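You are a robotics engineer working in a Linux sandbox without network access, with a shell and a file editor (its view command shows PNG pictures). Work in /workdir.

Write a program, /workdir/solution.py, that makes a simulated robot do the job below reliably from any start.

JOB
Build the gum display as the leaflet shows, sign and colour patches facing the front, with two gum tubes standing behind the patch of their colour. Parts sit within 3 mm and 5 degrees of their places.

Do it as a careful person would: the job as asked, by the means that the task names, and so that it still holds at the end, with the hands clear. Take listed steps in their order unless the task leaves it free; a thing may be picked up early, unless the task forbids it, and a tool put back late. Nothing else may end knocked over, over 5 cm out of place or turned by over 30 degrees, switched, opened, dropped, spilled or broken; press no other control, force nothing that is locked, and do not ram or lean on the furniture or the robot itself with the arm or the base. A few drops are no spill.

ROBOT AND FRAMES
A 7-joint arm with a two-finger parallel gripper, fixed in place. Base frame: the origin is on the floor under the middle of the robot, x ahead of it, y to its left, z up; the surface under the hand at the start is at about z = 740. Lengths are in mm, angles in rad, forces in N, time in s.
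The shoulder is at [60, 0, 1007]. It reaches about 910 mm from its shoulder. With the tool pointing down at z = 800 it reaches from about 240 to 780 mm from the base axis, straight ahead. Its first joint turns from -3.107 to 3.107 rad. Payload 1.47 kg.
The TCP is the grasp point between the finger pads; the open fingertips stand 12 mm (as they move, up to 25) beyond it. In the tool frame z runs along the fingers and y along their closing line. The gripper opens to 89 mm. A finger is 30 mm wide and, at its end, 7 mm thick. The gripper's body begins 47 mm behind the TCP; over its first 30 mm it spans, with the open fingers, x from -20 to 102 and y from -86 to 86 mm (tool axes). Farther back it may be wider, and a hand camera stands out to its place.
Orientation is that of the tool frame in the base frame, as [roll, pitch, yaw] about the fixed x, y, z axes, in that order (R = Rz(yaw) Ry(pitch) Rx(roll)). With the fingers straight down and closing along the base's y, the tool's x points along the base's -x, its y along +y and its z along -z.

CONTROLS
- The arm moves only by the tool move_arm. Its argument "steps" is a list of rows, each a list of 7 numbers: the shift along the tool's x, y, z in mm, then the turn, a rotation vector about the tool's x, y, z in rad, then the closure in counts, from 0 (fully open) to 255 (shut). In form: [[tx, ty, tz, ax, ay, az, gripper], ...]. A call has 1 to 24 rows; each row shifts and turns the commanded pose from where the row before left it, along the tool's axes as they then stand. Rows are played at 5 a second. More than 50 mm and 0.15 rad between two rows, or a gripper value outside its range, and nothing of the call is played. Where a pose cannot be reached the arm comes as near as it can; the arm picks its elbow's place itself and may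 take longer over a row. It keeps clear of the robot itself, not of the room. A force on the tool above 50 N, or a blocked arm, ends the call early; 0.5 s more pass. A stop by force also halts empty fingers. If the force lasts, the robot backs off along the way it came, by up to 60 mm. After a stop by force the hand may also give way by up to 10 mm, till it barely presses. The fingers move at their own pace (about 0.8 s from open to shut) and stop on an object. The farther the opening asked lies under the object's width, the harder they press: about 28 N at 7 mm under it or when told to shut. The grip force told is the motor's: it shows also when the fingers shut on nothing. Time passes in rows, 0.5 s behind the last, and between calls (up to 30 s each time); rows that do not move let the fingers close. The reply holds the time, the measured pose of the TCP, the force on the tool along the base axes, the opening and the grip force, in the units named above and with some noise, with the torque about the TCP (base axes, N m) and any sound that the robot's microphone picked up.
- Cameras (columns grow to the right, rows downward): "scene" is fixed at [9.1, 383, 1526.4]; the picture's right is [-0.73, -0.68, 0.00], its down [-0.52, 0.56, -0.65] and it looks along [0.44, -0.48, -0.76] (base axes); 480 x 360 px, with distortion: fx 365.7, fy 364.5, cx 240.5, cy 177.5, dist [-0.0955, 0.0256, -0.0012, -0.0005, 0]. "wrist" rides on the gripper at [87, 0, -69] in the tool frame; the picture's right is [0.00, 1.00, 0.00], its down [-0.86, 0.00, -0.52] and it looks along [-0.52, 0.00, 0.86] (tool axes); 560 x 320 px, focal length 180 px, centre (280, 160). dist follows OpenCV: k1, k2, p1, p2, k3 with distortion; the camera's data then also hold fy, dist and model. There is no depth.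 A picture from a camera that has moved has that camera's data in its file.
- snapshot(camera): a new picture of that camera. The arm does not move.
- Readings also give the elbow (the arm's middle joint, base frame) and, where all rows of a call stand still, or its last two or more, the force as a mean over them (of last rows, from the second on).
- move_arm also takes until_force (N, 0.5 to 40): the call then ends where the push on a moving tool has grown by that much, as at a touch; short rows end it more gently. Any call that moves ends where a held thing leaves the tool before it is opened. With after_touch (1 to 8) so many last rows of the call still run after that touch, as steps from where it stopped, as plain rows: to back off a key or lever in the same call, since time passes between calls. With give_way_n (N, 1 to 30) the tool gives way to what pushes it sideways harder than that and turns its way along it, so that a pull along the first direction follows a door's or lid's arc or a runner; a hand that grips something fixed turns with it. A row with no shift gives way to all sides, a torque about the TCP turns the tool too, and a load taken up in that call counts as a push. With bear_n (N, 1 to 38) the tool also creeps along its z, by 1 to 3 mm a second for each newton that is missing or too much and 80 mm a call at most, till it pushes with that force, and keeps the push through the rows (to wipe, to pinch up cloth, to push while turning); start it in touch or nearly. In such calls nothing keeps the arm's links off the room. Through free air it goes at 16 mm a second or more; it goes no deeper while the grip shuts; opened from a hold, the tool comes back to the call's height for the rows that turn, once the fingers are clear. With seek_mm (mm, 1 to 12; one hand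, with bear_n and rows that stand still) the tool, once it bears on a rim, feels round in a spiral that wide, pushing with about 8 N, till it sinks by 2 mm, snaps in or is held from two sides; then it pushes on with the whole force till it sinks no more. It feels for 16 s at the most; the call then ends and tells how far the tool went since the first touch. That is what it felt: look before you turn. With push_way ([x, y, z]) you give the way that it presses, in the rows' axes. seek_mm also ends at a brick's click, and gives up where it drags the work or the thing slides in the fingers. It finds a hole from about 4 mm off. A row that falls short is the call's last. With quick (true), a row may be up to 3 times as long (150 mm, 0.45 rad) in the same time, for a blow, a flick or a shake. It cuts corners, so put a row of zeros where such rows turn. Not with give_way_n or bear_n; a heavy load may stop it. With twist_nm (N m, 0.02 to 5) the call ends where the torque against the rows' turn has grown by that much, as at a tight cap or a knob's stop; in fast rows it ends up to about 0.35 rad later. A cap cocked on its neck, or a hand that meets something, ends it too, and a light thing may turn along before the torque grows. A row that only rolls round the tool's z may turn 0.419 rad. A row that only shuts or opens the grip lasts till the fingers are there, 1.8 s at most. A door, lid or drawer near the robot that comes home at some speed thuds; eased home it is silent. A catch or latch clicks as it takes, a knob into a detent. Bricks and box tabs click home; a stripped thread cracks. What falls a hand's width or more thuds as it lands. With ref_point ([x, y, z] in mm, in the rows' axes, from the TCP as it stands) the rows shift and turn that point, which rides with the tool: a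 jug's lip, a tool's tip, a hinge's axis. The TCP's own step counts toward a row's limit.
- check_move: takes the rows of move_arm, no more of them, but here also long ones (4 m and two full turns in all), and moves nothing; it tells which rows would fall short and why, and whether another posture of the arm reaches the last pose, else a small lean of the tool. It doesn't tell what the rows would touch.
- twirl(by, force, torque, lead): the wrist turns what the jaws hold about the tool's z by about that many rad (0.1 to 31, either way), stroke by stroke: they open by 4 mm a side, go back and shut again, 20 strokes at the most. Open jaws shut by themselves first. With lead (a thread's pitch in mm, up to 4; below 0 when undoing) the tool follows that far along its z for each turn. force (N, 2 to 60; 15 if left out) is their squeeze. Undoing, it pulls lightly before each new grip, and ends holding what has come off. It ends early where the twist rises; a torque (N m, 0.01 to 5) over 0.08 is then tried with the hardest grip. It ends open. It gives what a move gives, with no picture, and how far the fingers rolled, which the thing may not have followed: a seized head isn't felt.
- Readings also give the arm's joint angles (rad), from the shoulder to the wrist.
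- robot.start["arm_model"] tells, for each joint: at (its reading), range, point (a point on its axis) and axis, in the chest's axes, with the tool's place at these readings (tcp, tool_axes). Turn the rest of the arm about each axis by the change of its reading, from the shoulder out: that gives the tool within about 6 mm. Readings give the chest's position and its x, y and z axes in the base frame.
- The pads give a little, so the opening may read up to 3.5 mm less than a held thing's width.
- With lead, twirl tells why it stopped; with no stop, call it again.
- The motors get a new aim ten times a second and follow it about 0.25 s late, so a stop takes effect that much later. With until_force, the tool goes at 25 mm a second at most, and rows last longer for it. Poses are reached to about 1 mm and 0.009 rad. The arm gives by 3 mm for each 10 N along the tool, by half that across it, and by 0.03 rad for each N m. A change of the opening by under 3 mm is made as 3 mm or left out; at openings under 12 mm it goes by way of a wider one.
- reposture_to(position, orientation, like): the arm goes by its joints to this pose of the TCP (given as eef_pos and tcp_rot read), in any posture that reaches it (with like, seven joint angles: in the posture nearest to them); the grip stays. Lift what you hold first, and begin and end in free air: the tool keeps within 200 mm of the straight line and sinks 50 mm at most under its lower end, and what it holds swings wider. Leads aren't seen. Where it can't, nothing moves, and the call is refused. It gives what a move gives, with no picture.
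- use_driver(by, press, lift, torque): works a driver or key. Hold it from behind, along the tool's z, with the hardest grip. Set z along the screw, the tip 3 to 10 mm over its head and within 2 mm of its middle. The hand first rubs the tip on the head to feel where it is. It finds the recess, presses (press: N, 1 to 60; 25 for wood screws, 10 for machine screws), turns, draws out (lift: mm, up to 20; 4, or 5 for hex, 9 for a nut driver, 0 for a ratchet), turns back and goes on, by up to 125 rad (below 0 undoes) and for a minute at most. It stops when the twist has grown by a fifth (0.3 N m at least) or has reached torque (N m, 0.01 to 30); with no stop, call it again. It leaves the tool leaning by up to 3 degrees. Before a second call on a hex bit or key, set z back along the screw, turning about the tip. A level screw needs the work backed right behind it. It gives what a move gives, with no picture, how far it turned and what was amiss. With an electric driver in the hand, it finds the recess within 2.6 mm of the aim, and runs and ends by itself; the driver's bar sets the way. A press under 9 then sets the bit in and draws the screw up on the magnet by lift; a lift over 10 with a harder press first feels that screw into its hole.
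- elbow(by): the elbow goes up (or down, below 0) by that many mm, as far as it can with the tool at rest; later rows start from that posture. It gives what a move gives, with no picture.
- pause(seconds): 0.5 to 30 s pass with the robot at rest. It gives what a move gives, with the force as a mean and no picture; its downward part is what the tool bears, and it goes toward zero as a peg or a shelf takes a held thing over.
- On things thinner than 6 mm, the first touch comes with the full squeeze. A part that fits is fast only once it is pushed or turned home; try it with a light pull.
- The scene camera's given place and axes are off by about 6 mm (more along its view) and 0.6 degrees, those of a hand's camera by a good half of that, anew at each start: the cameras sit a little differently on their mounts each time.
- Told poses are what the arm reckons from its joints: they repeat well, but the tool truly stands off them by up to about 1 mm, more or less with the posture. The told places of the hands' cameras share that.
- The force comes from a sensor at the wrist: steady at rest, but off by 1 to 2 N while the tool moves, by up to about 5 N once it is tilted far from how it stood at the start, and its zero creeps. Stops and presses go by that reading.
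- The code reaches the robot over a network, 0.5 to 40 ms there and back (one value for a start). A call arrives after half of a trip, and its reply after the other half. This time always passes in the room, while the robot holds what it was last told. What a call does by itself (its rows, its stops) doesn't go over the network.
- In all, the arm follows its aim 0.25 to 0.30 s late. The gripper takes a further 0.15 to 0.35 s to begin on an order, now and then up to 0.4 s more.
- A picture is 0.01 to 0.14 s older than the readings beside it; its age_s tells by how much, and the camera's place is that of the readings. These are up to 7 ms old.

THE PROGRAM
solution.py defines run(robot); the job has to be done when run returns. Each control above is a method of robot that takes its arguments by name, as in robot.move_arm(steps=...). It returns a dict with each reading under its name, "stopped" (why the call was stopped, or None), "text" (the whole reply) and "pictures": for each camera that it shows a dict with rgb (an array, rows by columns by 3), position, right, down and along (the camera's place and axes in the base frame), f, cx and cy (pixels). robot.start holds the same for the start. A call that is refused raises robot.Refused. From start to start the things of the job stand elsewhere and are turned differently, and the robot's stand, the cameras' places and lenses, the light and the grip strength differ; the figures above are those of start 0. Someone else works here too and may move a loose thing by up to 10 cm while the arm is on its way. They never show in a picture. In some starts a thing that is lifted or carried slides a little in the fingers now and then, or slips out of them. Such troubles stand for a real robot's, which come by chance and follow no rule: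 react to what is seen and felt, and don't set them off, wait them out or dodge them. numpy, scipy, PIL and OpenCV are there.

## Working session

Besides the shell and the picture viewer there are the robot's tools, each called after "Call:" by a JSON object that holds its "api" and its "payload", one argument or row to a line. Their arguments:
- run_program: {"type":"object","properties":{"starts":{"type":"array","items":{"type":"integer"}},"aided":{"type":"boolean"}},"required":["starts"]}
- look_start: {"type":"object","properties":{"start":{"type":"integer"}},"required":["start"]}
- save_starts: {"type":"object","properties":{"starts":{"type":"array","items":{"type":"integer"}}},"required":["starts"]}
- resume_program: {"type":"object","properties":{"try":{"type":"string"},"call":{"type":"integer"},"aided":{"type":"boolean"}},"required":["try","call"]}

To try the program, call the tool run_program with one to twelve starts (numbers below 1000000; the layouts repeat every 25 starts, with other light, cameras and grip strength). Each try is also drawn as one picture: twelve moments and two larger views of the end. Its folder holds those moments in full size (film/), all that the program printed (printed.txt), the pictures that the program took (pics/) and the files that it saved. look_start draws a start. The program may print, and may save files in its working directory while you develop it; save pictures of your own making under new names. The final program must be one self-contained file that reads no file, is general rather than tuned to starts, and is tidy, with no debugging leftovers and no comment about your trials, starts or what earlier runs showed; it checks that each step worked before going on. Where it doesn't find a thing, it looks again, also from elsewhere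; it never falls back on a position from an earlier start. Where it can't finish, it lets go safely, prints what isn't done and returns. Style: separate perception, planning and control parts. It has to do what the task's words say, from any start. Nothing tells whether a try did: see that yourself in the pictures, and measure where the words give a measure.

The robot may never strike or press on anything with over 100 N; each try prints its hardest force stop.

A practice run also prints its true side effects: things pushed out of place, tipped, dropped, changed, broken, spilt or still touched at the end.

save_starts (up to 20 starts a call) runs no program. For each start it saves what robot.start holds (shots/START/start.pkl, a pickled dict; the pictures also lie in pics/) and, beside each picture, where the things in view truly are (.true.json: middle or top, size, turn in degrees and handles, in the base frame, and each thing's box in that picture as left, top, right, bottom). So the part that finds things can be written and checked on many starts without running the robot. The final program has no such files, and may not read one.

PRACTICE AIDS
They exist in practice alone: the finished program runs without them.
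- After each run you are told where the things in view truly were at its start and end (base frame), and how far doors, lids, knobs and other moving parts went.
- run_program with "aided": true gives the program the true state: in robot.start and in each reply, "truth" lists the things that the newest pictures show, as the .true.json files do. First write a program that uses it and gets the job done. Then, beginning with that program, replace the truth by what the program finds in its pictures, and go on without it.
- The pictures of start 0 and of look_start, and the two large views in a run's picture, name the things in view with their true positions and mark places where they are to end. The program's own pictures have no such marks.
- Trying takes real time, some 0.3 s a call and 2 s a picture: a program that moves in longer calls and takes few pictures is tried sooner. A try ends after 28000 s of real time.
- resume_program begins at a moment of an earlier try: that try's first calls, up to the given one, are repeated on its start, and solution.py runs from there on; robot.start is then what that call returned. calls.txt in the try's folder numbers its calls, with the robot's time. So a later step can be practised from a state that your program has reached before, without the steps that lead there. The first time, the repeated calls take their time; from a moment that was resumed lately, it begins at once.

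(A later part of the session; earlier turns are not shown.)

```bash
cd /workdir && cat tests.py && cat build.sh && wc -l src/*.py && cat src/a_model.py
```

```text
TESTS = []
FORCED = [6,6,7,7,8,8]
#!/bin/bash
# dev build: full.py (with notes) -> solution.py ; "./build.sh final" strips the notes
cd /workdir; cat src/[a-g]_*.py > tmp/body.py
if [ "$1" = final ]; then grep -v '#DEV' tmp/body.py > solution.py; else cat tmp/body.py src/z_dev.py tests.py > full.py; cp full.py solution.py; fi
   503 src/a_model.py
   293 src/b_edges.py
   362 src/c_find.py
   526 src/d_plan.py
   182 src/e_arm.py
   295 src/f_bench.py
   452 src/g_job.py
   105 src/z_dev.py
  2718 total
"""Builds the gum display of the leaflet and stocks it with gum tubes.

The file has five parts: geometry and the shapes of the kit, perception, planning, control,
and the job itself. Lengths are in mm, angles in rad; a pose is a 4 x 4 matrix.
"""
from contextlib import suppress
from dataclasses import dataclass, field, replace
from functools import cached_property, lru_cache
from itertools import combinations, islice, product

import cv2
import numpy as np
from scipy.ndimage import gaussian_filter, gaussian_filter1d, map_coordinates
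from scipy.optimize import least_squares, linear_sum_assignment
from scipy.spatial import ConvexHull, cKDTree
from scipy.spatial.transform import Rotation

cv2.setNumThreads(1)


class Trouble(Exception):
    """The job cannot go on."""


class Missing(Trouble):
    """A part is nowhere to be found."""


class Setback(Trouble):
    """A step did not work out, but can be begun again."""


class Bump(Setback):
    """The arm has met something where free air was expected."""


class OutOfReach(Setback):
    """The arm has fallen short of a pose."""


# ======================================================================================
# Geometry
# ======================================================================================

X, Y, Z = np.eye(3)
HALF_TURN = np.diag([-1.0, -1.0, 1.0, 1.0])


def turn(vector):
    return Rotation.from_rotvec(np.asarray(vector, float)).as_matrix()


def pose(position=(0, 0, 0), rotation=None):
    matrix = np.eye(4)
    matrix[:3, 3] = position
    if rotation is not None:
        matrix[:3, :3] = rotation
    return matrix


def upright(position, yaw):
    return pose(position, turn(Z * yaw))


def inverse(frame):
    return pose(-frame[:3, :3].T @ frame[:3, 3], frame[:3, :3].T)


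def carry(frame, points):
    return np.asarray(points, float) @ frame[:3, :3].T + frame[:3, 3]


def shifted(frame, shift):
    return pose(frame[:3, 3] + shift, frame[:3, :3])


def swung(frame, pivot, vector):
    """The frame after a turn about a point, both given in the outer frame."""
    return pose(pivot, turn(vector)) @ pose(-pivot) @ frame


def nudged(frame, twist):
    """The frame after a shift and a turn along its own axes."""
    return frame @ pose(twist[:3], turn(twist[3:]))


def offset(frame, other):
    """The twist that takes frame to other, along the axes of frame."""
    step = inverse(frame) @ other
    return np.r_[step[:3, 3], Rotation.from_matrix(step[:3, :3]).as_rotvec()]


def separation(frame, other):
    """How far apart two poses are, with 0.01 rad counted as 1 mm."""
    return np.linalg.norm(offset(frame, other) * np.repeat([1, 100], 3))


def heading(frame):
    return np.arctan2(frame[1, 0], frame[0, 0])


def levelling(frame):
    """The least turn, as a vector, that makes one of the frame's axes vertical."""
    axis = frame[:3, np.abs(frame[2, :3]).argmax()]
    axis = axis * np.sign(axis[2])
    return unit(np.cross(axis, Z)) * np.arccos(min(axis[2], 1))


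def wrapped(angle):
    return (angle + np.pi) % (2 * np.pi) - np.pi


def unit(vectors):
    return vectors / np.maximum(np.linalg.norm(vectors, axis=-1, keepdims=True), 1e-9)


def circle(radius, count, centre=(0, 0)):
    angles = 2 * np.pi * np.arange(count) / count
    return np.c_[np.cos(angles), np.sin(angles)] * radius + centre


def rectangle(x0, x1, y0, y1):
    return np.array([(x0, y0), (x1, y0), (x1, y1), (x0, y1)], float)


def extruded(outline, axis, level):
    """A flat outline as points in space, at the given level along the axis."""
    return np.insert(np.asarray(outline, float), axis, level, axis=1)


def prism(outline, axis, low, high):
    return np.vstack([extruded(outline, axis, low), extruded(outline, axis, high)])


class Solid:
    """A convex body, held as its corners and its bounding planes."""

    def __init__(self, corners):
        self.corners = np.asarray(corners, float)
        planes = np.unique(np.round(ConvexHull(self.corners).equations, 5), axis=0)
        self.normals, self.levels = planes[:, :3], -planes[:, 3]

    def distance(self, points):
        """A lower bound of each point's distance from the solid; negative inside it."""
        return (points @ self.normals.T - self.levels).max(axis=1)

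    def span(self, points, direction):
        """How far along the direction the line through each point enters and leaves the solid."""
        rate = self.normals @ direction
        rate = np.where(np.abs(rate) < 1e-6, 1e-6, rate)
        crossing = (self.levels - points @ self.normals.T) / rate
        return crossing[:, rate < 0].max(axis=1), crossing[:, rate > 0].min(axis=1)

    def blocks(self, eye, points, grow):
        """Which sight lines from the eye to the points cross the solid, grown by a margin."""
        gap = self.levels + grow - self.normals @ eye
        rate = (points - eye) @ self.normals.T
        crossing = gap / np.where(np.abs(rate) < 1e-9, 1e-9, rate)
        enter = np.where(rate < 0, crossing, 0).max(axis=1)
        leave = np.where(rate >= 0, crossing, 1).min(axis=1)
        return np.maximum(enter, 0) < np.minimum(leave, 1)


class Shape:
    """A rigid thing: convex solids that fill it, and the edges that a camera may see."""

    SPACING = 1.25

    def __init__(self, colour=None, period=2 * np.pi):
        self.colour = colour
        self.period = period  # the turn about z after which its outline is the same; 0 if round
        self.solids = []
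        self.edges = []

    def add_edge(self, start, end, face, other_face, kind="sharp"):
        """kind: 'sharp' has corners at its ends, 'arc' has none, 'round' shows only in profile."""
        self.edges.append((start, end, face, other_face, kind))

    def add_prism_edges(self, outline, axis, low, high, curved=False):
        """The edges of an anticlockwise outline that is drawn out along an axis."""
        along = np.eye(3)[axis]
        sides = np.roll(outline, -1, axis=0) - outline
        normals = extruded(unit(np.c_[sides[:, 1], -sides[:, 0]]), axis, 0)
        lower, upper = extruded(outline, axis, low), extruded(outline, axis, high)
        for i, normal in enumerate(normals):
            j = (i + 1) % len(outline)
            blunt = normal @ normals[j] > 0.35 and max(abs(normal[2]), abs(normals[j][2])) > 0.9
            self.add_edge(lower[i], lower[j], -along, normal, "arc" if curved else "sharp")
            self.add_edge(upper[i], upper[j], along, normal, "arc" if curved else "sharp")
            self.add_edge(lower[j], upper[j], normal, normals[j], "round" if curved or blunt else "sharp")

    def add_opening(self, outline, height, curved=False):
        """The rim of a hole in a top face."""
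        rim = extruded(outline, 2, height)
        for start, end in zip(rim, np.roll(rim, -1, axis=0)):
            self.add_edge(start, end, Z, Z, "arc" if curved else "sharp")

    @cached_property
    def hull(self):
        return Solid(np.vstack([solid.corners for solid in self.solids]))

    @cached_property
    def bounds(self):
        return self.hull.corners.min(axis=0), self.hull.corners.max(axis=0)

    @property
    def middle(self):
        return np.mean(self.bounds, axis=0)

    @property
    def size(self):
        return self.bounds[1] - self.bounds[0]

    @property
    def thin(self):
        return self.size.min() <= THICKNESS

    def turned(self, vector):
        """The pose that turns the shape about its middle."""
        return swung(pose(), self.middle, vector)

    @cached_property
    def box(self):
        low, high = self.bounds
        return Solid(prism(rectangle(low[0], high[0], low[1], high[1]), 2, low[2], high[2]))

    @cached_property
    def samples(self):
        """Points along all edges, as a table of arrays."""
        rows = []
        for number, (start, end, face, other_face, kind) in enumerate(self.edges):
            length = np.linalg.norm(end - start)
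            count = int(length / 2 / self.SPACING)
            if kind == "arc":
                number = -1 - round(start[2])
            for rank in range(-count, count + 1):
                along = rank * self.SPACING
                rows.append(((start + end) / 2 + along * (end - start) / length,
                             (end - start) / length, face, other_face, number, rank,
                             99.0 if kind == "arc" else length / 2 - abs(along), kind == "round"))
        names = "point tangent face other_face edge rank margin round".split()
        return {name: np.array(column) for name, column in zip(names, zip(*rows))}

    @cached_property
    def crown(self):
        """Points round the top faces, the angles of their normals, and a point on top, mid-way."""
        table = self.samples
        faces = np.stack([table["face"], table["other_face"]])
        rows = np.flatnonzero((faces[..., 2].max(axis=0) > 0.9) & (np.abs(table["tangent"][:, 2]) < 0.4))
        rows = rows[table["point"][rows, 2] > self.top(table["point"][rows]) - 1]
        rows = rows[np.linspace(0, len(rows) - 1, min(len(rows), 80)).astype(int)]
        normals = np.arctan2(table["tangent"][rows, 0], -table["tangent"][rows, 1])
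        spot = np.array([[4.5, 0, 0]] if self.bounds[1][0] > 5 else [[0, 9, 0]], float)
        return table["point"][rows], normals, spot[0] + Z * self.top(spot)

    def top(self, points):
        """The height of the hull's top over each of the points."""
        up = self.hull.normals[:, 2] > 0.5
        normals, levels = self.hull.normals[up], self.hull.levels[up]
        return ((levels - points[:, :2] @ normals[:, :2].T) / normals[:, 2]).min(axis=1)

    @cached_property
    def skin(self):
        """Points on the edges and across the faces of the solids, for clearance tests."""
        clouds = []
        for solid in self.solids:
            pairs = np.array(np.triu_indices(len(solid.corners), 1)).T
            for start, end in solid.corners[pairs]:
                clouds.append(np.linspace(start, end, int(np.linalg.norm(end - start) / 3) + 2))
        cloud = np.vstack(clouds)
        depth = np.min([solid.distance(cloud) for solid in self.solids], axis=0)
        cloud = cloud[depth > -0.5]
        return cloud[np.unique(np.round(cloud / 2.5), axis=0, return_index=True)[1]]


@dataclass(eq=False)
class Body:
    """A shape at a pose. The lowest `sunk` mm of it are hidden in a rack."""
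    name: str
    shape: Shape
    pose: np.ndarray
    sunk: float = -1.0

    @property
    def position(self):
        return self.pose[:3, 3]

    @property
    def kind(self):
        return self.name.split()[-1]

    @property
    def centre(self):
        return carry(self.pose, self.shape.middle)

    @property
    def corners(self):
        return carry(self.pose, self.shape.hull.corners)

    @property
    def stands(self):
        """Whether it is the right way up, if perhaps a little tilted."""
        return bool(self.pose[2, 2] > 0.98)

    @property
    def face(self):
        """The upper one of the two normals of its broadest sides."""
        normal = self.pose[:3, self.shape.size.argmin()]
        return normal if normal[2] >= 0 else -normal

    def at(self, new_pose):
        return replace(self, pose=new_pose)


def moved(bodies, frame, new_frame):
    change = new_frame @ inverse(frame)
    return [body.at(change @ body.pose) for body in bodies]


def clearance(mover, bodies, shifts=((0, 0, 0),), reach=15):
    """The least gap, up to the reach, between a body and the others, when it is moved by each of the shifts."""
    back = inverse(mover.pose)
    cloud = np.vstack([carry(back @ body.pose, body.shape.skin) for body in bodies] + [np.full((1, 3), 999.0)])
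    cloud = np.vstack([cloud - back[:3, :3] @ shift for shift in shifts])
    low, high = mover.shape.bounds
    cloud = cloud[((cloud > low - reach) & (cloud < high + reach)).all(axis=1)]
    return min(solid.distance(cloud).min(initial=reach) for solid in mover.shape.solids)


# ======================================================================================
# The kit, as the leaflet shows it
#
# The display's frame lies on top of the base, midway between its two slots: x points to
# the back, y to the left, z up. A part's frame lies in the middle of its underside and is
# parallel to the display's frame once the part is in place.
# ======================================================================================

THICKNESS = 5.0
NOTCH = 5.6
CHAMFER = 1.5
BASE_HEIGHT = 22.0
BASE_FRONT, BASE_BACK, BASE_HALF_WIDTH = -72.0, 93.0, 113.7
SLOT_Y, SLOT_DEPTH = 95.0, 14.0
WALL_PITCH, LANE_PITCH = 48.0, 47.5
STEP_HEIGHT, DIVIDER_LEVEL = 28.0, 30.0
POST_X, POST_Y, POST_HEIGHT, SOCKET_DEPTH = 76.0, 75.0, 135.0, 14.0
FORK_DEPTH, SIGN_NOTCH = 18.0, 12.0
TUBE_RADIUS, TUBE_HEIGHT = 17.5, 76.0
RACK_FLOOR, RACK_DEPTH, POST_RACK_DEPTH = 4.0, 12.0, 18.0
LEVELS = np.array([0, RACK_FLOOR, RACK_FLOOR + RACK_DEPTH, BASE_HEIGHT, BASE_HEIGHT + STEP_HEIGHT])  # over the mat
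LANES = LANE_PITCH * np.array([1.5, 0.5, -0.5, -1.5])
PATCH_HEIGHT = 23.0
FLAVOURS = ("teal", "orange", "purple", "white")


def notched_line(half_length, first, last, notches, width):
    """The upper or lower border of a plate; notches are pairs of place and inner level."""
    def level(place):
        return np.interp(place, (-half_length, half_length), (first, last))

    line = [(-half_length, first)]
    for place, inner in notches:
        left, right = place - width / 2, place + width / 2
        bevel = CHAMFER * np.sign(inner - level(place))
        line += [(left - CHAMFER, level(left - CHAMFER)), (left, level(left) + bevel), (left, inner),
                 (right, inner), (right, level(right) + bevel), (right + CHAMFER, level(right + CHAMFER))]
    return np.array(line + [(half_length, last)], float)


def plate(colour, axis, length, heights, above=(), below=(), thickness=THICKNESS, notch=NOTCH):
    """An upright plate whose faces look along the axis, with notches from above and below."""
    top = notched_line(length / 2, *heights, above, notch)
    bottom = notched_line(length / 2, 0, 0, below, notch)
    shape = Shape(colour, np.pi if heights[0] == heights[1] else 2 * np.pi)
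    shape.add_prism_edges(np.vstack([bottom, top[::-1]]), axis, -thickness / 2, thickness / 2)
    cuts = np.unique(np.r_[top[:, 0], bottom[:, 0]])
    for left, right in zip(cuts, cuts[1:]):
        strip = [(place, np.interp(place + inward, *line.T)) for line in (top, bottom)
                 for place, inward in ((left, 1e-4), (right, -1e-4))]
        shape.solids.append(Solid(prism(strip, axis, -thickness / 2, thickness / 2)))
    return shape


def wall(height):
    return plate("yellow", 0, 216, (height, height),
                 above=[(lane * LANE_PITCH, (height + 30) / 2) for lane in (-1, 0, 1)],
                 below=[(side * SLOT_Y, height / 2) for side in (-1, 1)])


def base_plate():
    shape = Shape("white")
    outline = rectangle(BASE_FRONT, BASE_BACK, -BASE_HALF_WIDTH, BASE_HALF_WIDTH)
    shape.solids.append(Solid(prism(outline, 2, -BASE_HEIGHT, 0)))
    shape.add_opening(outline, 0)
    for side in (-1, 1):
        slot, socket = side * SLOT_Y, side * POST_Y
        shape.add_opening(rectangle(-62.3, 62.3, slot - NOTCH / 2, slot + NOTCH / 2), 0)
        shape.add_opening(rectangle(POST_X - 6.3, POST_X + 6.3, socket - 8.3, socket + 8.3), 0)
    return shape


def step_block():
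    shape = Shape("black", np.pi)
    outline = rectangle(-19, 19, -88, 88)
    shape.solids.append(Solid(prism(outline, 2, 0, STEP_HEIGHT)))
    shape.add_prism_edges(outline, 2, 0, STEP_HEIGHT)
    for side in (-1, 1):
        shape.add_opening(circle(4.3, 12, (0, side * LANE_PITCH)), STEP_HEIGHT, curved=True)
    return shape


def gum_tube(colour):
    shape = Shape(colour, 0)
    shape.solids.append(Solid(prism(circle(TUBE_RADIUS - 0.2, 12), 2, 0, TUBE_HEIGHT)))
    shape.add_prism_edges(circle(TUBE_RADIUS, 40), 2, 0, TUBE_HEIGHT, curved=True)
    return shape


BASE = base_plate()
BASE_TURNED = BASE.turned(np.pi * Z)  # the other pose in which the base has the same outline
SHAPES = {
    "side panel": plate("red", 1, 124, (60, 98), above=[(-WALL_PITCH, 35), (0, 44), (WALL_PITCH, 49)]),
    "step block": step_block(),
    "tall wall": wall(74),
    "medium wall": wall(64),
    "low wall": wall(46),
    "lane divider": plate("blue", 1, 120, (24, 48), below=[(-WALL_PITCH, 8), (0, 17), (WALL_PITCH, 22)]),
    "sign post": plate("red", 1, 12, (POST_HEIGHT, POST_HEIGHT), above=[(0, POST_HEIGHT - FORK_DEPTH)],
                       thickness=16, notch=3.6),
    "header sign": plate("white", 0, 210, (72, 72), below=[(-POST_Y, SIGN_NOTCH), (POST_Y, SIGN_NOTCH)],
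                         thickness=3, notch=16.6),
    **{f"{colour} gum tube": gum_tube(colour) for colour in FLAVOURS},
}


def before_leaflet(points, display):
    """Which of the points lie in front of the leaflet, which leans back behind the display."""
    local = carry(inverse(display), points)
    return local[..., 0] < 145 + 0.5 * (local[..., 2] + BASE_HEIGHT)


def footing(name):
    """How high a waiting part stands over the mat, and how much of it its rack hides."""
    if name.endswith(("tube", "block")):
        return 0.0, 1.0
    return RACK_FLOOR, 1 + (POST_RACK_DEPTH if name == "sign post" else RACK_DEPTH)


def rack_under(part, mat):
    """The piece of rack round the foot of a waiting part."""
    (left, near, _), (right, far, _) = part.shape.bounds
    shape = Shape()
    outline = rectangle(left - 17, right + 17, near - 17, far + 17)
    shape.solids.append(Solid(prism(outline, 2, -RACK_FLOOR, footing(part.name)[1] - 1)))
    return Body(f"rack of a {part.kind}", shape, upright((*part.position[:2], mat + RACK_FLOOR), heading(part.pose)))


# ======================================================================================
# The hand, in the tool's frame
# ======================================================================================

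FULL_OPENING = 88.8
LINK = 55.0
PAD = np.array([(x, 0, -z) for x in range(-15, 16) for z in range(36)])  # from the middle of the fingertips


def link_angle(opening):
    return np.arcsin((opening / 2 - 8.95) / LINK)


def fingertip(opening):
    """How far the fingertips stand beyond the TCP: they swing on parallel links."""
    return LINK * np.cos(link_angle(opening)) - 30.0


@lru_cache(maxsize=None)
def hand_shape(opening, wedged):
    """The hand as it shows or, for keeping clear of things, with each stepped finger filled out to a wedge."""
    shape = Shape()
    tip, inner, swing = fingertip(opening), opening / 2, link_angle(opening)
    pivot = np.array([35.0, -91.0])
    joint = pivot + LINK * np.array([np.sin(swing), np.cos(swing)])
    elbow = pivot + 49.8 * np.array([np.sin(swing + 0.383), np.cos(swing + 0.383)])
    pieces = [(rectangle(inner, inner + 7, tip - 8, tip), 15),
              (rectangle(inner, inner + 11.5, tip - 40, tip - 8), 16),
              ([(inner, tip - 40), (inner + 19, tip - 40), (inner + 33, tip - 56),
                (inner + 33, tip - 68), (inner, tip - 68)], 17),
              ([(inner, tip - 68), (inner + 22, tip - 68), (30, -76), (10, -76)], 18),
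              (np.vstack([circle(7.5, 6, corner) for corner in (pivot, elbow, joint)]), 8)]
    pieces = [prism(outline, 0, -half_width, half_width) for outline, half_width in pieces]
    if wedged:
        pieces[:3] = [np.vstack(pieces[:3])]
    shape.solids += [Solid(corners * (1, side, 1)) for corners in pieces for side in (-1, 1)]
    housing = np.vstack([extruded(rectangle(-26, 26, -51, 51), 2, -66), extruded(circle(44, 8), 2, -150)])
    wrist = prism(circle(48, 8), 2, -260, -150)
    electronics = prism(rectangle(-58, -30, -19, 19), 2, -130, -77)
    camera = prism([(30, -130), (110, -90), (103, -60), (75, -66), (30, -110)], 1, -20, 20)
    shape.solids += [Solid(corners) for corners in (housing, wrist, electronics, camera)]
    return shape


def hand(tool, opening, wedged=True):
    return Body("hand", hand_shape(int(round(opening)), wedged), tool)
```

```bash
cd /workdir && cat src/d_plan.py
```

```text
# ======================================================================================
# Planning
# ======================================================================================

DOWN = np.diag([-1.0, 1.0, -1.0])
SHOULDER = np.array([60.0, 0.0, 1007.0])
WRIST_LENGTH, WRIST_OFFSET, WRIST_RADIUS = 247.0, 76.0, 70.0
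HEADROOM = 32.0  # under what is carried, which may slide down in the fingers


def tool_turn(yaw, lean=0.0):
    """The tool pointing down with its camera looking towards the yaw; a lean lifts the camera."""
    return turn(Z * yaw) @ turn(Y * lean) @ DOWN


def tool_yaw(tool):
    return np.arctan2(-tool[0, 1], tool[1, 1])


def azimuth(frame):
    return np.arctan2(frame[1, 3], frame[0, 3])


def wrist_angle(tool):
    """Roughly where the last joint stands with the tool at this pose."""
    return wrapped(np.pi + azimuth(tool) - tool_yaw(tool))


def between(start, end, shares):
    """Poses on the straight way between two, with the turn that keeps the wrist off its stop."""
    spin = wrapped(azimuth(end) - azimuth(start)) + wrist_angle(start) - wrist_angle(end)
    rest = Rotation.from_matrix(start[:3, :3].T @ turn(-Z * spin) @ end[:3, :3]).as_rotvec()
    return [pose(start[:3, 3] + share * (end[:3, 3] - start[:3, 3]),
                 turn(Z * spin * share) @ start[:3, :3] @ turn(rest * share)) for share in shares]


def way(start, end, stride, swing=0.14):
    """Even steps from one pose to another, none longer than the stride or the swing."""
    first = offset(start, between(start, end, [0.01])[0]) * 100
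    count = int(max(np.linalg.norm(first[:3]) / stride, 1.1 * np.linalg.norm(first[3:]) / swing)) + 1
    shares = np.arange(1, count + 1) / count
    if count > 2 and stride > 15:
        shares = np.r_[0.25 / count, 0.9 / count, (np.arange(1, count - 1) + 0.8) / count, 1 - 0.3 / count, 1]
    return between(start, end, shares)


def way_out(tool):
    """The most upward direction that runs between the fingers."""
    return unit(Z - tool[2, 1] * tool[:3, 1])


def clear_of_bench(tool, opening, display):
    """Whether the hand keeps off the mat and the leaflet."""
    corners = hand(tool, opening).corners
    heights = corners[:, 2] - display[2, 3] + BASE_HEIGHT
    return heights.min() > 0 and heights.max() > 170 and before_leaflet(corners, display).all()


def summits(heights, first, last):
    """The places between two over which a taut line has to be led to pass over all the heights."""
    excess = heights[first:last + 1] - np.linspace(heights[first], heights[last], last - first + 1)
    peak = first + excess.argmax()
    return [*summits(heights, first, peak), peak, *summits(heights, peak, last)] if excess.max() > 4 else []


def route(start, end, load, bodies, floor, berth):
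    """Up, across and down, no higher than the load (bodies in the tool's frame) needs to pass over all.

    It passes over the floor, and over every body that comes within the berth of it."""
    tools = [start] + way(start, end, 15.0)
    cloud = np.vstack([carry(body.pose, body.shape.skin[::5]) for body in load] + [body.corners for body in load])
    points = np.array([carry(tool, cloud) for tool in tools])
    ground = np.full(points.shape[:2], floor)
    for body in bodies:
        sides = ConvexHull(body.corners[:, :2]).equations
        near = (points[..., :2] @ sides[:, :2].T + sides[:, 2]).max(axis=-1) < berth
        ground[near] = np.maximum(ground[near], body.corners[:, 2].max())
    rises = np.maximum((ground + HEADROOM - points[..., 2]).max(axis=1), 0)
    stops = [0] * int(rises[0] > 1) + summits(rises, 0, len(tools) - 1) + [-1] * int(rises[-1] > 1)
    return [shifted(tools[stop], Z * rises[stop]) for stop in stops] + [end]


@dataclass
class Step:
    """A part and its place in the display."""
    name: str
    place: tuple
    entry: float           # over the place, where the part first meets its neighbours
    play: float = 0.0      # how far from the place it may come to stand; 0 if it is held there
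    shortfall: float = 6.0  # within this height over the place it may be let go
    slot: bool = False     # whether it goes into a slot that is hardly longer than its foot

    @property
    def shape(self):
        return SHAPES[self.name]

    @property
    def goal(self):
        return pose(self.place)

    @property
    def mouth(self):
        return self.place + self.entry * Z

    @cached_property
    def body(self):
        return Body(self.name, self.shape, self.goal, max(-self.place[2], 0) + 1)

    def holds(self, part, display):
        """Whether the part stands in this place, or so nearly that it only needs to be set right."""
        miss = carry(inverse(display), part.position) - self.place
        return part.pose[2, 2] > 0.9992 and (np.abs(miss) < (self.play + 2, self.play + 2, 5)).all()


def building_steps():
    sides, overlap = (-1, 1), FORK_DEPTH + SIGN_NOTCH
    return [*(Step("side panel", (0, side * SLOT_Y, -SLOT_DEPTH), SLOT_DEPTH, slot=True) for side in sides),
            Step("step block", (WALL_PITCH / 2, 0, 0), 26),
            Step("tall wall", (WALL_PITCH, 0, 0), 81),
            Step("medium wall", (0, 0, 0), 66),
            Step("low wall", (-WALL_PITCH, 0, 0), 52),
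            *(Step("lane divider", (0, lane * LANE_PITCH, DIVIDER_LEVEL), 74 - DIVIDER_LEVEL) for lane in (1, 0, -1)),
            *(Step("sign post", (POST_X, side * POST_Y, -SOCKET_DEPTH), SOCKET_DEPTH) for side in sides),
            Step("header sign", (POST_X, 0, POST_HEIGHT - SOCKET_DEPTH - overlap), overlap, shortfall=24)]


def stocking_steps(colours):
    """The back row, then the front row; colours are those of the patches from left to right."""
    return [Step(f"{colour} gum tube", (x, y, z), 80 - z, play=3, shortfall=20)
            for x, z in ((WALL_PITCH / 2, STEP_HEIGHT), (-WALL_PITCH / 2, 0)) for colour, y in zip(colours, LANES)]


@dataclass
class Grip:
    """The ways to take a standing part from above, best first."""
    axis: int       # of the part, along which the fingers close
    spots: tuple    # along the top: on a lopsided part to its back, else towards the camera's side
    depths: tuple   # of the fingertips under the top
    leans: tuple = (0.0, 0.15, -0.15, 0.3, -0.3, 0.45)
    rolls: tuple = (0.0,)  # a roll tips the hand towards one finger
    spins: tuple = (0.0,)  # about a round part, to put the fingers in the corners between its neighbours
    berth: float = 4.0     # between each finger and the part on the way to it
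    gap: float = 4.0       # the same when it is let go


GRIPS = {
    "panel": Grip(1, (5, 24), (32, 26, 20)),
    "block": Grip(0, (0, 15, -15), (22, 16, 11, 4.5), berth=3.5),
    "wall": Grip(0, (0, 24, -24), (30, 24, 18)),
    "divider": Grip(1, (24, -24), (26, 20, 15)),
    "post": Grip(1, (0,), (40, 30), gap=3),
    "sign": Grip(0, (0, 24), (34, 26, 20), berth=5, gap=5),
    "tube": Grip(1, (-5, 0, 5), (20, 16, 13, 11, 9, 7), (0.2, 0.35, 0.0), spins=(0.75, 0.6, 0.45, 0.0, -0.75), gap=2),
}
SLANTED = dict(leans=(0.0,), spins=(0.0,), rolls=(0.2, -0.2, 0.3, -0.3, 0.4, -0.4))  # for a tight spot
SHALLOW = dict(spots=(0,), depths=(7, 5), leans=(0.0,), spins=(np.pi / 4, -np.pi / 4, 0.0), berth=2.0)  # for between neighbours
TOUCHING = dict(depths=(0,), berth=0.0)  # for pressing on the top
STAGES = [(-25, 0, 0), *((x, y, -BASE_HEIGHT) for x in (-135, -165, -195) for y in (35, 0, -70, -140, -210)),
          *((-30, y, -BASE_HEIGHT) for y in (190, 230, 270))]
STAGE_FRONT, STAGE_SIDE = -250.0, 300.0  # things are put down for a while on the base, or on the mat within these lines


@dataclass(eq=False)
class Grasp:
    part: Body
    hold: np.ndarray  # the tool's pose in the part's frame
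    width: float
    depth: float
    berth: float = 5.0
    gap: float = 5.0
    slouch: np.ndarray = field(default_factory=pose)  # how the part lies till the closing fingers turn it

    @property
    def tool(self):
        return self.part.pose @ self.hold

    @property
    def above(self):
        """The tool's pose on its way to the grasp, with the fingertips well over the part."""
        direction = way_out(self.tool)
        return shifted(self.tool, direction * max(55, (self.part.corners[:, 2].max() + 45 - self.tool[2, 3]) / direction[2]))

    @property
    def opening(self):
        return self.width + 2 * self.berth

    @property
    def release(self):
        return self.width + 2 * self.gap


def top_grasps(part, grip):
    """The grip's ways to take the part, each with a cost."""
    width = part.shape.size[grip.axis]
    for picks in product(*map(enumerate, (grip.spots, grip.depths, grip.leans, grip.rolls, grip.spins, (0, np.pi)))):
        ranks, (along, depth, lean, roll, spin, side) = zip(*picks)
        if roll and depth < width / 2 * abs(roll) + 4:
            continue
        yaw = spin + side + np.pi / 2 * (1 + grip.axis)
        spot = along * (X if part.shape.period > np.pi else tool_turn(yaw)[:, 0])
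        spot[2] = part.shape.top(spot[None])[0] - depth
        hold = pose(spot, tool_turn(yaw, lean) @ turn(X * roll)) @ pose(-Z * fingertip(width))
        yield np.dot(ranks, (1.5, 1.2, 1, 0.5, 0.3, 0.1)), Grasp(part, hold, width, depth, grip.berth, grip.gap)


def spun(grasp):
    """The grasp itself or, on a round part, the same grasp from all sides, each with a cost."""
    part = grasp.part
    if part.shape.period:
        return [(0, grasp)]
    easiest = azimuth(part.pose) + np.pi - tool_yaw(grasp.tool)
    return [(0.3 * abs(spin), replace(grasp, part=part.at(part.pose @ upright((0, 0, 0), easiest + spin))))
            for spin in np.linspace(-2, 2, 9)]


def hand_room(tool, opening, bodies):
    """The room round the hand on its way down to the pose; none if the wrist can't turn so."""
    if abs(wrist_angle(tool)) > 2.5:
        return 0.0
    return clearance(hand(tool, opening), bodies, np.outer((0, 12, 30, 55, 85), way_out(tool)))


def crowding(room):
    return max(4.5 - room, 0) ** 2 / 5


def cheapest_first(options):
    return sorted(options, key=lambda option: option[0])


def nearby(bodies, point, distance=260):
    return [body for body in bodies if np.linalg.norm(body.position[:2] - point[:2]) < distance]


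def over_base(part, display):
    """Whether some of the part lies on the base or over it."""
    points = carry(inverse(display) @ part.pose, part.shape.skin)
    return bool((BASE.box.distance(points * (1, 1, 0) - 10 * Z) < 0).any())


def in_sight(tool, mount, bodies):
    """Whether the hand camera sees the place between the fingers."""
    eye, middle = (tool @ mount)[:3, 3], tool[None, :3, 3]
    return not any(body.shape.hull.blocks(carry(inverse(body.pose), eye), carry(inverse(body.pose), middle), 2)[0]
                   for body in bodies)


def roomy_moves(part, grip, goal, others, mount):
    """Pairs of a grasp and the goal that leave the hand room where the part stands and at its goal, best first."""
    here, there = nearby(others, part.position), nearby(others, goal[:3, 3])
    fitting, options = [], []
    for cost, grasp in top_grasps(part, grip):
        tool = goal @ grasp.hold
        room = hand_room(tool, grasp.release, there)
        if room > 1 and in_sight(tool, mount, there) and clearance(hand(grasp.tool, grasp.opening), [part]) > 1.5:
            fitting.append((cost + crowding(room), grasp))
            grasp.rooms = room  #DEV
    for cost, plain in cheapest_first(fitting)[:None if part.shape.period else 25]:
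        for spin_cost, grasp in spun(plain):
            if (room := hand_room(grasp.tool, grasp.opening, here)) > 1:
                options.append((cost + spin_cost + crowding(room), grasp))
                grasp.rooms = np.array([np.ravel(plain.rooms)[0], room])  #DEV
    return [(grasp, goal) for _, grasp in cheapest_first(options)]


def grasps_in_place(part, grip, others):
    """The grasps that leave the hand room on a part that is to stay where it is, best first."""
    options = [(cost + crowding(room), grasp) for cost, grasp in top_grasps(part, grip)
               if (room := hand_room(grasp.tool, grasp.opening, others)) > 0.3]
    return [grasp for _, grasp in cheapest_first(options)]


def side_grasp(part, spot, axes, floor, berth):
    """The deepest grasp through the spot that keeps the fingers above the floor, with its area of contact."""
    hull = part.shape.hull
    entry = hull.span(spot[None], axes[:, 2])[0][0]
    tip = pose(spot + axes[:, 2] * min(8, entry + 30), axes)
    for settled in (False, True):
        enter, leave = hull.span(carry(tip, PAD), axes[:, 1])
        met = leave - enter > 2
        if met.sum() < 15 or np.ptp(PAD[met, 2]) < min(part.shape.size.min() - 2, 2):
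            return None, 0
        near, far = enter[met].min(), leave[met].max()
        if far - near > FULL_OPENING - 8:
            return None, 0
        hold = tip @ pose((0, (near + far) / 2, -fingertip(far - near)))
        grasp = Grasp(part, hold, far - near, 30, berth=min(berth, (FULL_OPENING - far + near) / 2))
        if settled:
            return grasp, met.sum()
        lowest = min(hand(grasp.tool, grasp.opening).corners[:, 2].min() - 0.8,
                     hand(grasp.tool, grasp.width).corners[:, 2].min() - 0.5)
        tip = tip @ pose(Z * max(floor - lowest, 0) / grasp.tool[2, 2])


def side_grasps(part, floor, berth=5.0):
    """Ways to take a part that lies anyhow, across either of its short sides, each with a cost.

    A plate that lies a little tilted is also pinched with the fingers level."""
    shape, up = part.shape, part.pose[2, :3]
    first, second, length = np.eye(3)[np.argsort(shape.size)]
    frames = [(first, second, length), (second, first, length)]
    if shape.thin and 0.01 < abs(up @ second) < 0.35:
        level = turn(unit(np.cross(second, up)) * -np.arcsin(up @ second))
        frames.append((level @ second, level @ first, level @ length))
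    for (closing, third, lengthwise), share, angle, side in product(frames, np.linspace(-1, 1, 5),
                                                                    np.arange(24) * np.pi / 12, (-1, 1)):
        inward = np.cos(angle) * third + np.sin(angle) * lengthwise
        if up @ inward < -0.55 and (shape.period or closing[1]):
            along = share * (shape.size @ length / 2 - 20)
            axes = np.c_[np.cross(side * closing, inward), side * closing, inward]
            grasp, area = side_grasp(part, shape.middle + along * length, axes, floor, berth)
            if grasp:
                yield (40 + 2 * abs(along)) / area, grasp


def skewed_grasps(part, floor, others):
    """Grasps by the faces of a plate that turn it about its lowest edge as the fingers close.

    They lift a leaning plate off what it leans on, or tilt a standing one away from a neighbour."""
    slouch, corners, loose = np.arcsin(min(part.face[2], 1)), part.corners, clearance(part, others) > -2
    axis, pivot = unit(np.cross(Z, part.face)), corners[corners[:, 2].argmin()]
    reach = np.linalg.norm(np.cross(corners - pivot, axis), axis=1).max()
    for angle in (0.2, -0.2, 0.35, -0.35, 0.5):
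        turned = part.at(swung(part.pose, pivot, axis * angle))
        if slouch < 1.3 and (0 < angle < slouch + 0.1 or loose and clearance(turned, others) > -1.5):
            for cost, grasp in side_grasps(turned, floor, 4 + reach * np.sin(abs(angle))):
                pad = inverse(part.pose) @ grasp.tool @ pose(Z * fingertip(grasp.opening))
                enter, leave = part.shape.hull.span(carry(pad, PAD), pad[:3, 1])
                if grasp.width < THICKNESS + 1 and (caught := (leave > enter).sum()) > 80:
                    yield cost + 2 * abs(angle) + 100 / caught, replace(grasp, slouch=inverse(turned.pose) @ part.pose)


@dataclass
class Tipping:
    """A way to stand up a plate that lies flat: the flank of the shut fingers pushes its foot
    against the side of the base or a rack, and then takes its top edge up in an arc."""
    tool: np.ndarray  # on the floor, a little behind the top edge
    way: np.ndarray   # of the push
    run: float        # from there till the foot meets the side
    radius: float

    def outward(self, angle):
        return np.sin(angle) * Z - np.cos(angle) * self.way

    def shift(self, angle):
        """From the start of the arc to the given angle of the plate."""
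        return self.radius * (self.outward(angle) + self.way)


def tippings(part, others, display):
    """The ways to tip up the part, if it is a plate that lies flat with its foot close before a firm side."""
    shape, way = part.shape, unit(-part.pose[:3, 2] * (1, 1, 0))
    if not shape.thin or part.face[2] < 0.995:
        return
    foot = carry(part.pose, np.outer(np.linspace(-0.5, 0.5, 21), shape.size * (shape.size == shape.size.max())))
    runs = np.full((2, len(foot)), 99.0)  # from along the foot to loose things, and to firm ones
    for body in others:
        enter, leave = body.shape.hull.span(carry(inverse(body.pose), foot), way @ body.pose[:3, :3])
        firm = int(body.name == "base" or body.name.startswith("rack"))
        runs[firm] = np.minimum(runs[firm], np.where((enter < leave) & (leave > 0), enter, 99))
    run, radius = runs[1, 9:12].max(), shape.top(np.zeros((1, 3)))[0]
    if -8 < run < min(45, runs[0].min() - 3, runs[1].min() + 6):
        for side in (1, -1):
            tips = part.position - way * (radius + 25)
            tips[2] = part.corners[:, 2].min() + fingertip(0)
            tipping = Tipping(pose(tips, tool_turn(np.arctan2(*side * way[1::-1]))), way, run + 10, radius)
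            shifts = [3 * Z] + [3 * Z + (run + 5) * way + tipping.shift(angle) for angle in (0.5, 1, 1.5)]
            if all(arm_room(shifted(tipping.tool, shift), 0, others, display) > 2 for shift in shifts):
                yield tipping


def tipping_places(part, racks, things, display):
    """Poses for a plate, flat on the mat, from which it can be tipped up, each with a cost: the base may give way."""
    normal = part.face @ part.pose[:3, :3]
    attitude = np.array([Z, np.cross(normal, Z), normal]).round()  # with its own z along x, and the same face up
    for body, yaw, (run, along) in product(racks + things[:1], np.arange(4) * np.pi / 2, ((24, 0), (40, -12), (40, 12))):
        frame = upright((*body.centre[:2], display[2, 3] - BASE_HEIGHT), heading(body.pose) + yaw)
        spot = (carry(inverse(frame), body.corners)[:, 0].max() + run, along, part.shape.size.min() / 2)
        lying = part.at(frame @ pose(spot, attitude))
        x, y, _ = carry(inverse(display), lying.centre)
        if (x > STAGE_FRONT + 30 and abs(y) < STAGE_SIDE and clearance(lying, things + racks) > 3
                and any(tippings(lying, things + racks, display))):
            yield 50 + 5 * (body.shape is BASE), lying.pose


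def wrist_joint(tool):
    """About where the arm's sixth joint is: behind the tool, and beside it towards the forearm."""
    along = tool[:3, 2]
    swing = turn(unit(np.cross(-Z, along)) * np.arccos(np.clip(-along[2], -1, 1)))
    return tool[:3, 3] - WRIST_LENGTH * along - WRIST_OFFSET * swing @ turn(Z * azimuth(tool)) @ X


def strain(tool):
    """A cost for how far the tool is from pointing down, and the wrist from a handy distance to the shoulder."""
    distance = np.linalg.norm(wrist_joint(tool) - SHOULDER)
    return np.arccos(np.clip(-tool[2, 2], -1, 1)) ** 2 + (max(220 - distance, distance - 590, 0) / 40) ** 2


def arm_room(tool, opening, bodies, display):
    """The room round a hand that may be slanted far, and round the wrist behind it."""
    joint = wrist_joint(tool)
    if not clear_of_bench(tool, opening, display) or joint[2] < display[2, 3] + WRIST_RADIUS:
        return 0.0
    gaps = [body.shape.box.distance(carry(inverse(body.pose), [joint]))[0] - WRIST_RADIUS for body in bodies]
    corners = hand(tool, opening).corners
    gaps += [body.shape.hull.distance(carry(inverse(body.pose), corners)).min() for body in bodies]
    return min(gaps + [hand_room(tool, opening, nearby(bodies, tool[:3, 3], 400))])


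def resting_poses(part, racks, things, display):
    """Free poses for the part outside the display, each with a cost.

    Upright is best. Next comes a half-way stop: on another side or, for a plate, where it can be tipped up.
    Last, as it lies."""
    slots = [rack.pose @ spin for rack in racks if rack.kind == part.kind for spin in (pose(), HALF_TURN)]
    stages = [display @ upright(stage, yaw) for stage in STAGES for yaw in np.arange(8) * np.pi / 4]
    if not part.shape.period:
        stages += [shifted(rack.pose, RACK_DEPTH * Z) for rack in racks if rack.kind != "post"]
    options = [(0, slot, pose()) for slot in slots] + [(0.5, stage, pose()) for stage in stages]
    if not part.stands and part.shape.thin:
        yield from tipping_places(part, racks, things, display)
    elif not part.stands:
        quarters = [part.shape.turned(np.eye(3)[GRIPS[part.kind].axis] * side * np.pi / 2) for side in (-1, 1)]
        options += [(50, stage, quarter) for stage in stages for quarter in quarters
                    if abs(quarter[2, :3] @ part.pose[2, :3]) < 0.7]
    if not part.stands:
        lying = pose((0, 0, 0), turn(levelling(part.pose)) @ part.pose[:3, :3]) @ pose(-part.shape.middle)
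        options += [(100, stage, lying) for stage in stages]
    for cost, home, attitude in options:
        body = part.at(home @ attitude)
        body = part.at(shifted(body.pose, Z * (home[2, 3] - body.corners[:, 2].min())))
        others = things if any(home is slot for slot in slots) else things + racks
        distance = np.linalg.norm(body.centre - part.centre)
        if carry(inverse(display), body.corners)[:, 0].min() > STAGE_FRONT and (distance > 20 or not part.stands):
            if clearance(body, others, [6 * Z]) > 3:
                yield cost + distance / 300 + (30 - clearance(body, others, [30 * Z], 30)) / 15, body.pose


def floors_round(part, others, display):
    """The heights to which fingertips may go down beside the part: to what it rests on, and to the tops close by."""
    lowest, levels = part.corners[:, 2].min(), display[2, 3] - BASE_HEIGHT + LEVELS
    tops = {round(body.corners[:, 2].max(), 1) for body in others if clearance(part, [body]) < 15}
    return [levels[levels < lowest + 3].max(initial=lowest),
            *sorted(top for top in tops if lowest + 3 < top < part.corners[:, 2].max() - 4)[:2]]


def homeward_moves(part, goals, others, display):
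    """Pairs of a grasp and one of the goals for a part that has fallen or stands in a tight spot, best first."""
    floors = floors_round(part, others, display)
    grasps, options = [grasp for floor in floors for grasp in side_grasps(part, floor)], []
    if part.shape.thin:
        grasps += [grasp for floor in floors for grasp in skewed_grasps(part, floor, others)]
    elif part.stands:
        grasps += top_grasps(part, replace(GRIPS[part.kind], **SLANTED))
        grasps = [(cost + spin_cost, grasp) for cost, plain in grasps for spin_cost, grasp in spun(plain)]
    for cost, grasp in grasps:
        room = arm_room(grasp.tool, grasp.opening, others, display)
        if room > 0.3 and hand_room(grasp.tool, grasp.opening, [part]) > 2:
            cost += strain(grasp.tool) + 0.3 * crowding(room)
            options += [(cost + goal_cost + strain(goal @ grasp.hold), grasp, goal)
                        for goal_cost, goal in goals if (goal @ grasp.hold)[2, 2] < 0.05]
    for _, grasp, goal in cheapest_first(options):
        if arm_room(goal @ grasp.hold, grasp.opening, others, display) > 4:
            yield grasp, goal


def within_grasp(part, goals, others, display):
    return any(tippings(part, others, display)) or any(homeward_moves(part, goals, others, display))


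def blockers(part, goals, movable, others, display):
    """The fewest of the part's movable neighbours that have to go for the hand to get at it."""
    neighbours = sorted(nearby(movable, part.centre, 160), key=lambda body: clearance(part, [body], reach=160))
    groups = (group for count in (1, 2, 3) for group in combinations(neighbours[:4], count))
    return next((group for group in groups
                 if within_grasp(part, goals, [body for body in others if body not in group], display)), ())


@dataclass
class Shove:
    """A way to push a part along its length with the shut fingers."""
    tool: np.ndarray  # a little behind the part's end
    shift: np.ndarray
    outcome: Body


def pushing_poses(part, direction, floors):
    """Poses of the shut hand from which a short way in the direction brings it against the part's end."""
    points = carry(part.pose, part.shape.skin)
    rear = (points @ direction).min()
    end, across = points[points @ direction < rear + 8].mean(axis=0), np.cross(Z, direction)
    for floor, aside, quarters in product(floors, (0, 6, -6, 12, -12), (1, -1, 0, 2)):
        tips = (rear - (18 if quarters % 2 else 22)) * direction + (end @ across + aside) * across + (floor + 1.5) * Z
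        tool = pose(tips + fingertip(0) * Z, tool_turn(np.arctan2(direction[1], direction[0]) + quarters * np.pi / 2))
        if hand_room(tool, 0, [part]) > 2 and clearance(hand(tool, 0), [part], [16 * direction]) < -2:
            yield tool


def shoves(part, others, display):
    """The ways to push the part out of a narrow place, the shortest first."""
    lengthwise, floors = part.pose[:3, part.shape.size.argmax()], floors_round(part, others, display)
    for distance, side in product((40, 70, 100, 130) * int(abs(lengthwise[2]) < 0.5), (1, -1)):
        direction = unit(side * lengthwise * (1, 1, 0))
        sweep = np.outer(np.arange(0, distance + 11, 10), direction)
        outcome = part.at(shifted(part.pose, distance * direction))
        x, y, _ = carry(inverse(display), outcome.centre)
        if (x > STAGE_FRONT + 30 and abs(y) < STAGE_SIDE and before_leaflet(outcome.corners, display).all()
                and clearance(part, others, sweep[1:-1] + 2 * Z) > -2):
            roomy = (tool for tool in pushing_poses(part, direction, floors)
                     if all(arm_room(shifted(tool, shift), 0, others, display) > 1 for shift in sweep[::-1]))
            yield from (Shove(tool, sweep[-1], outcome) for tool in islice(roomy, 1))


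def feet(held, tool):
    """The lowest corners of a held part's box with the tool at that pose, in the tool's frame."""
    corners = carry(held.pose, held.shape.box.corners)
    return corners[np.argsort(corners @ tool[2, :3])[:4]]


def foot_line(held, tool):
    """The middle of a held part's foot with the tool at that pose, and its longer side, away from the camera."""
    corners = carry(tool, feet(held, tool))
    side = sorted(corners - corners[0], key=np.linalg.norm)[2]
    return corners.mean(axis=0), -side if side @ tool[:3, 0] > 0 else side
```

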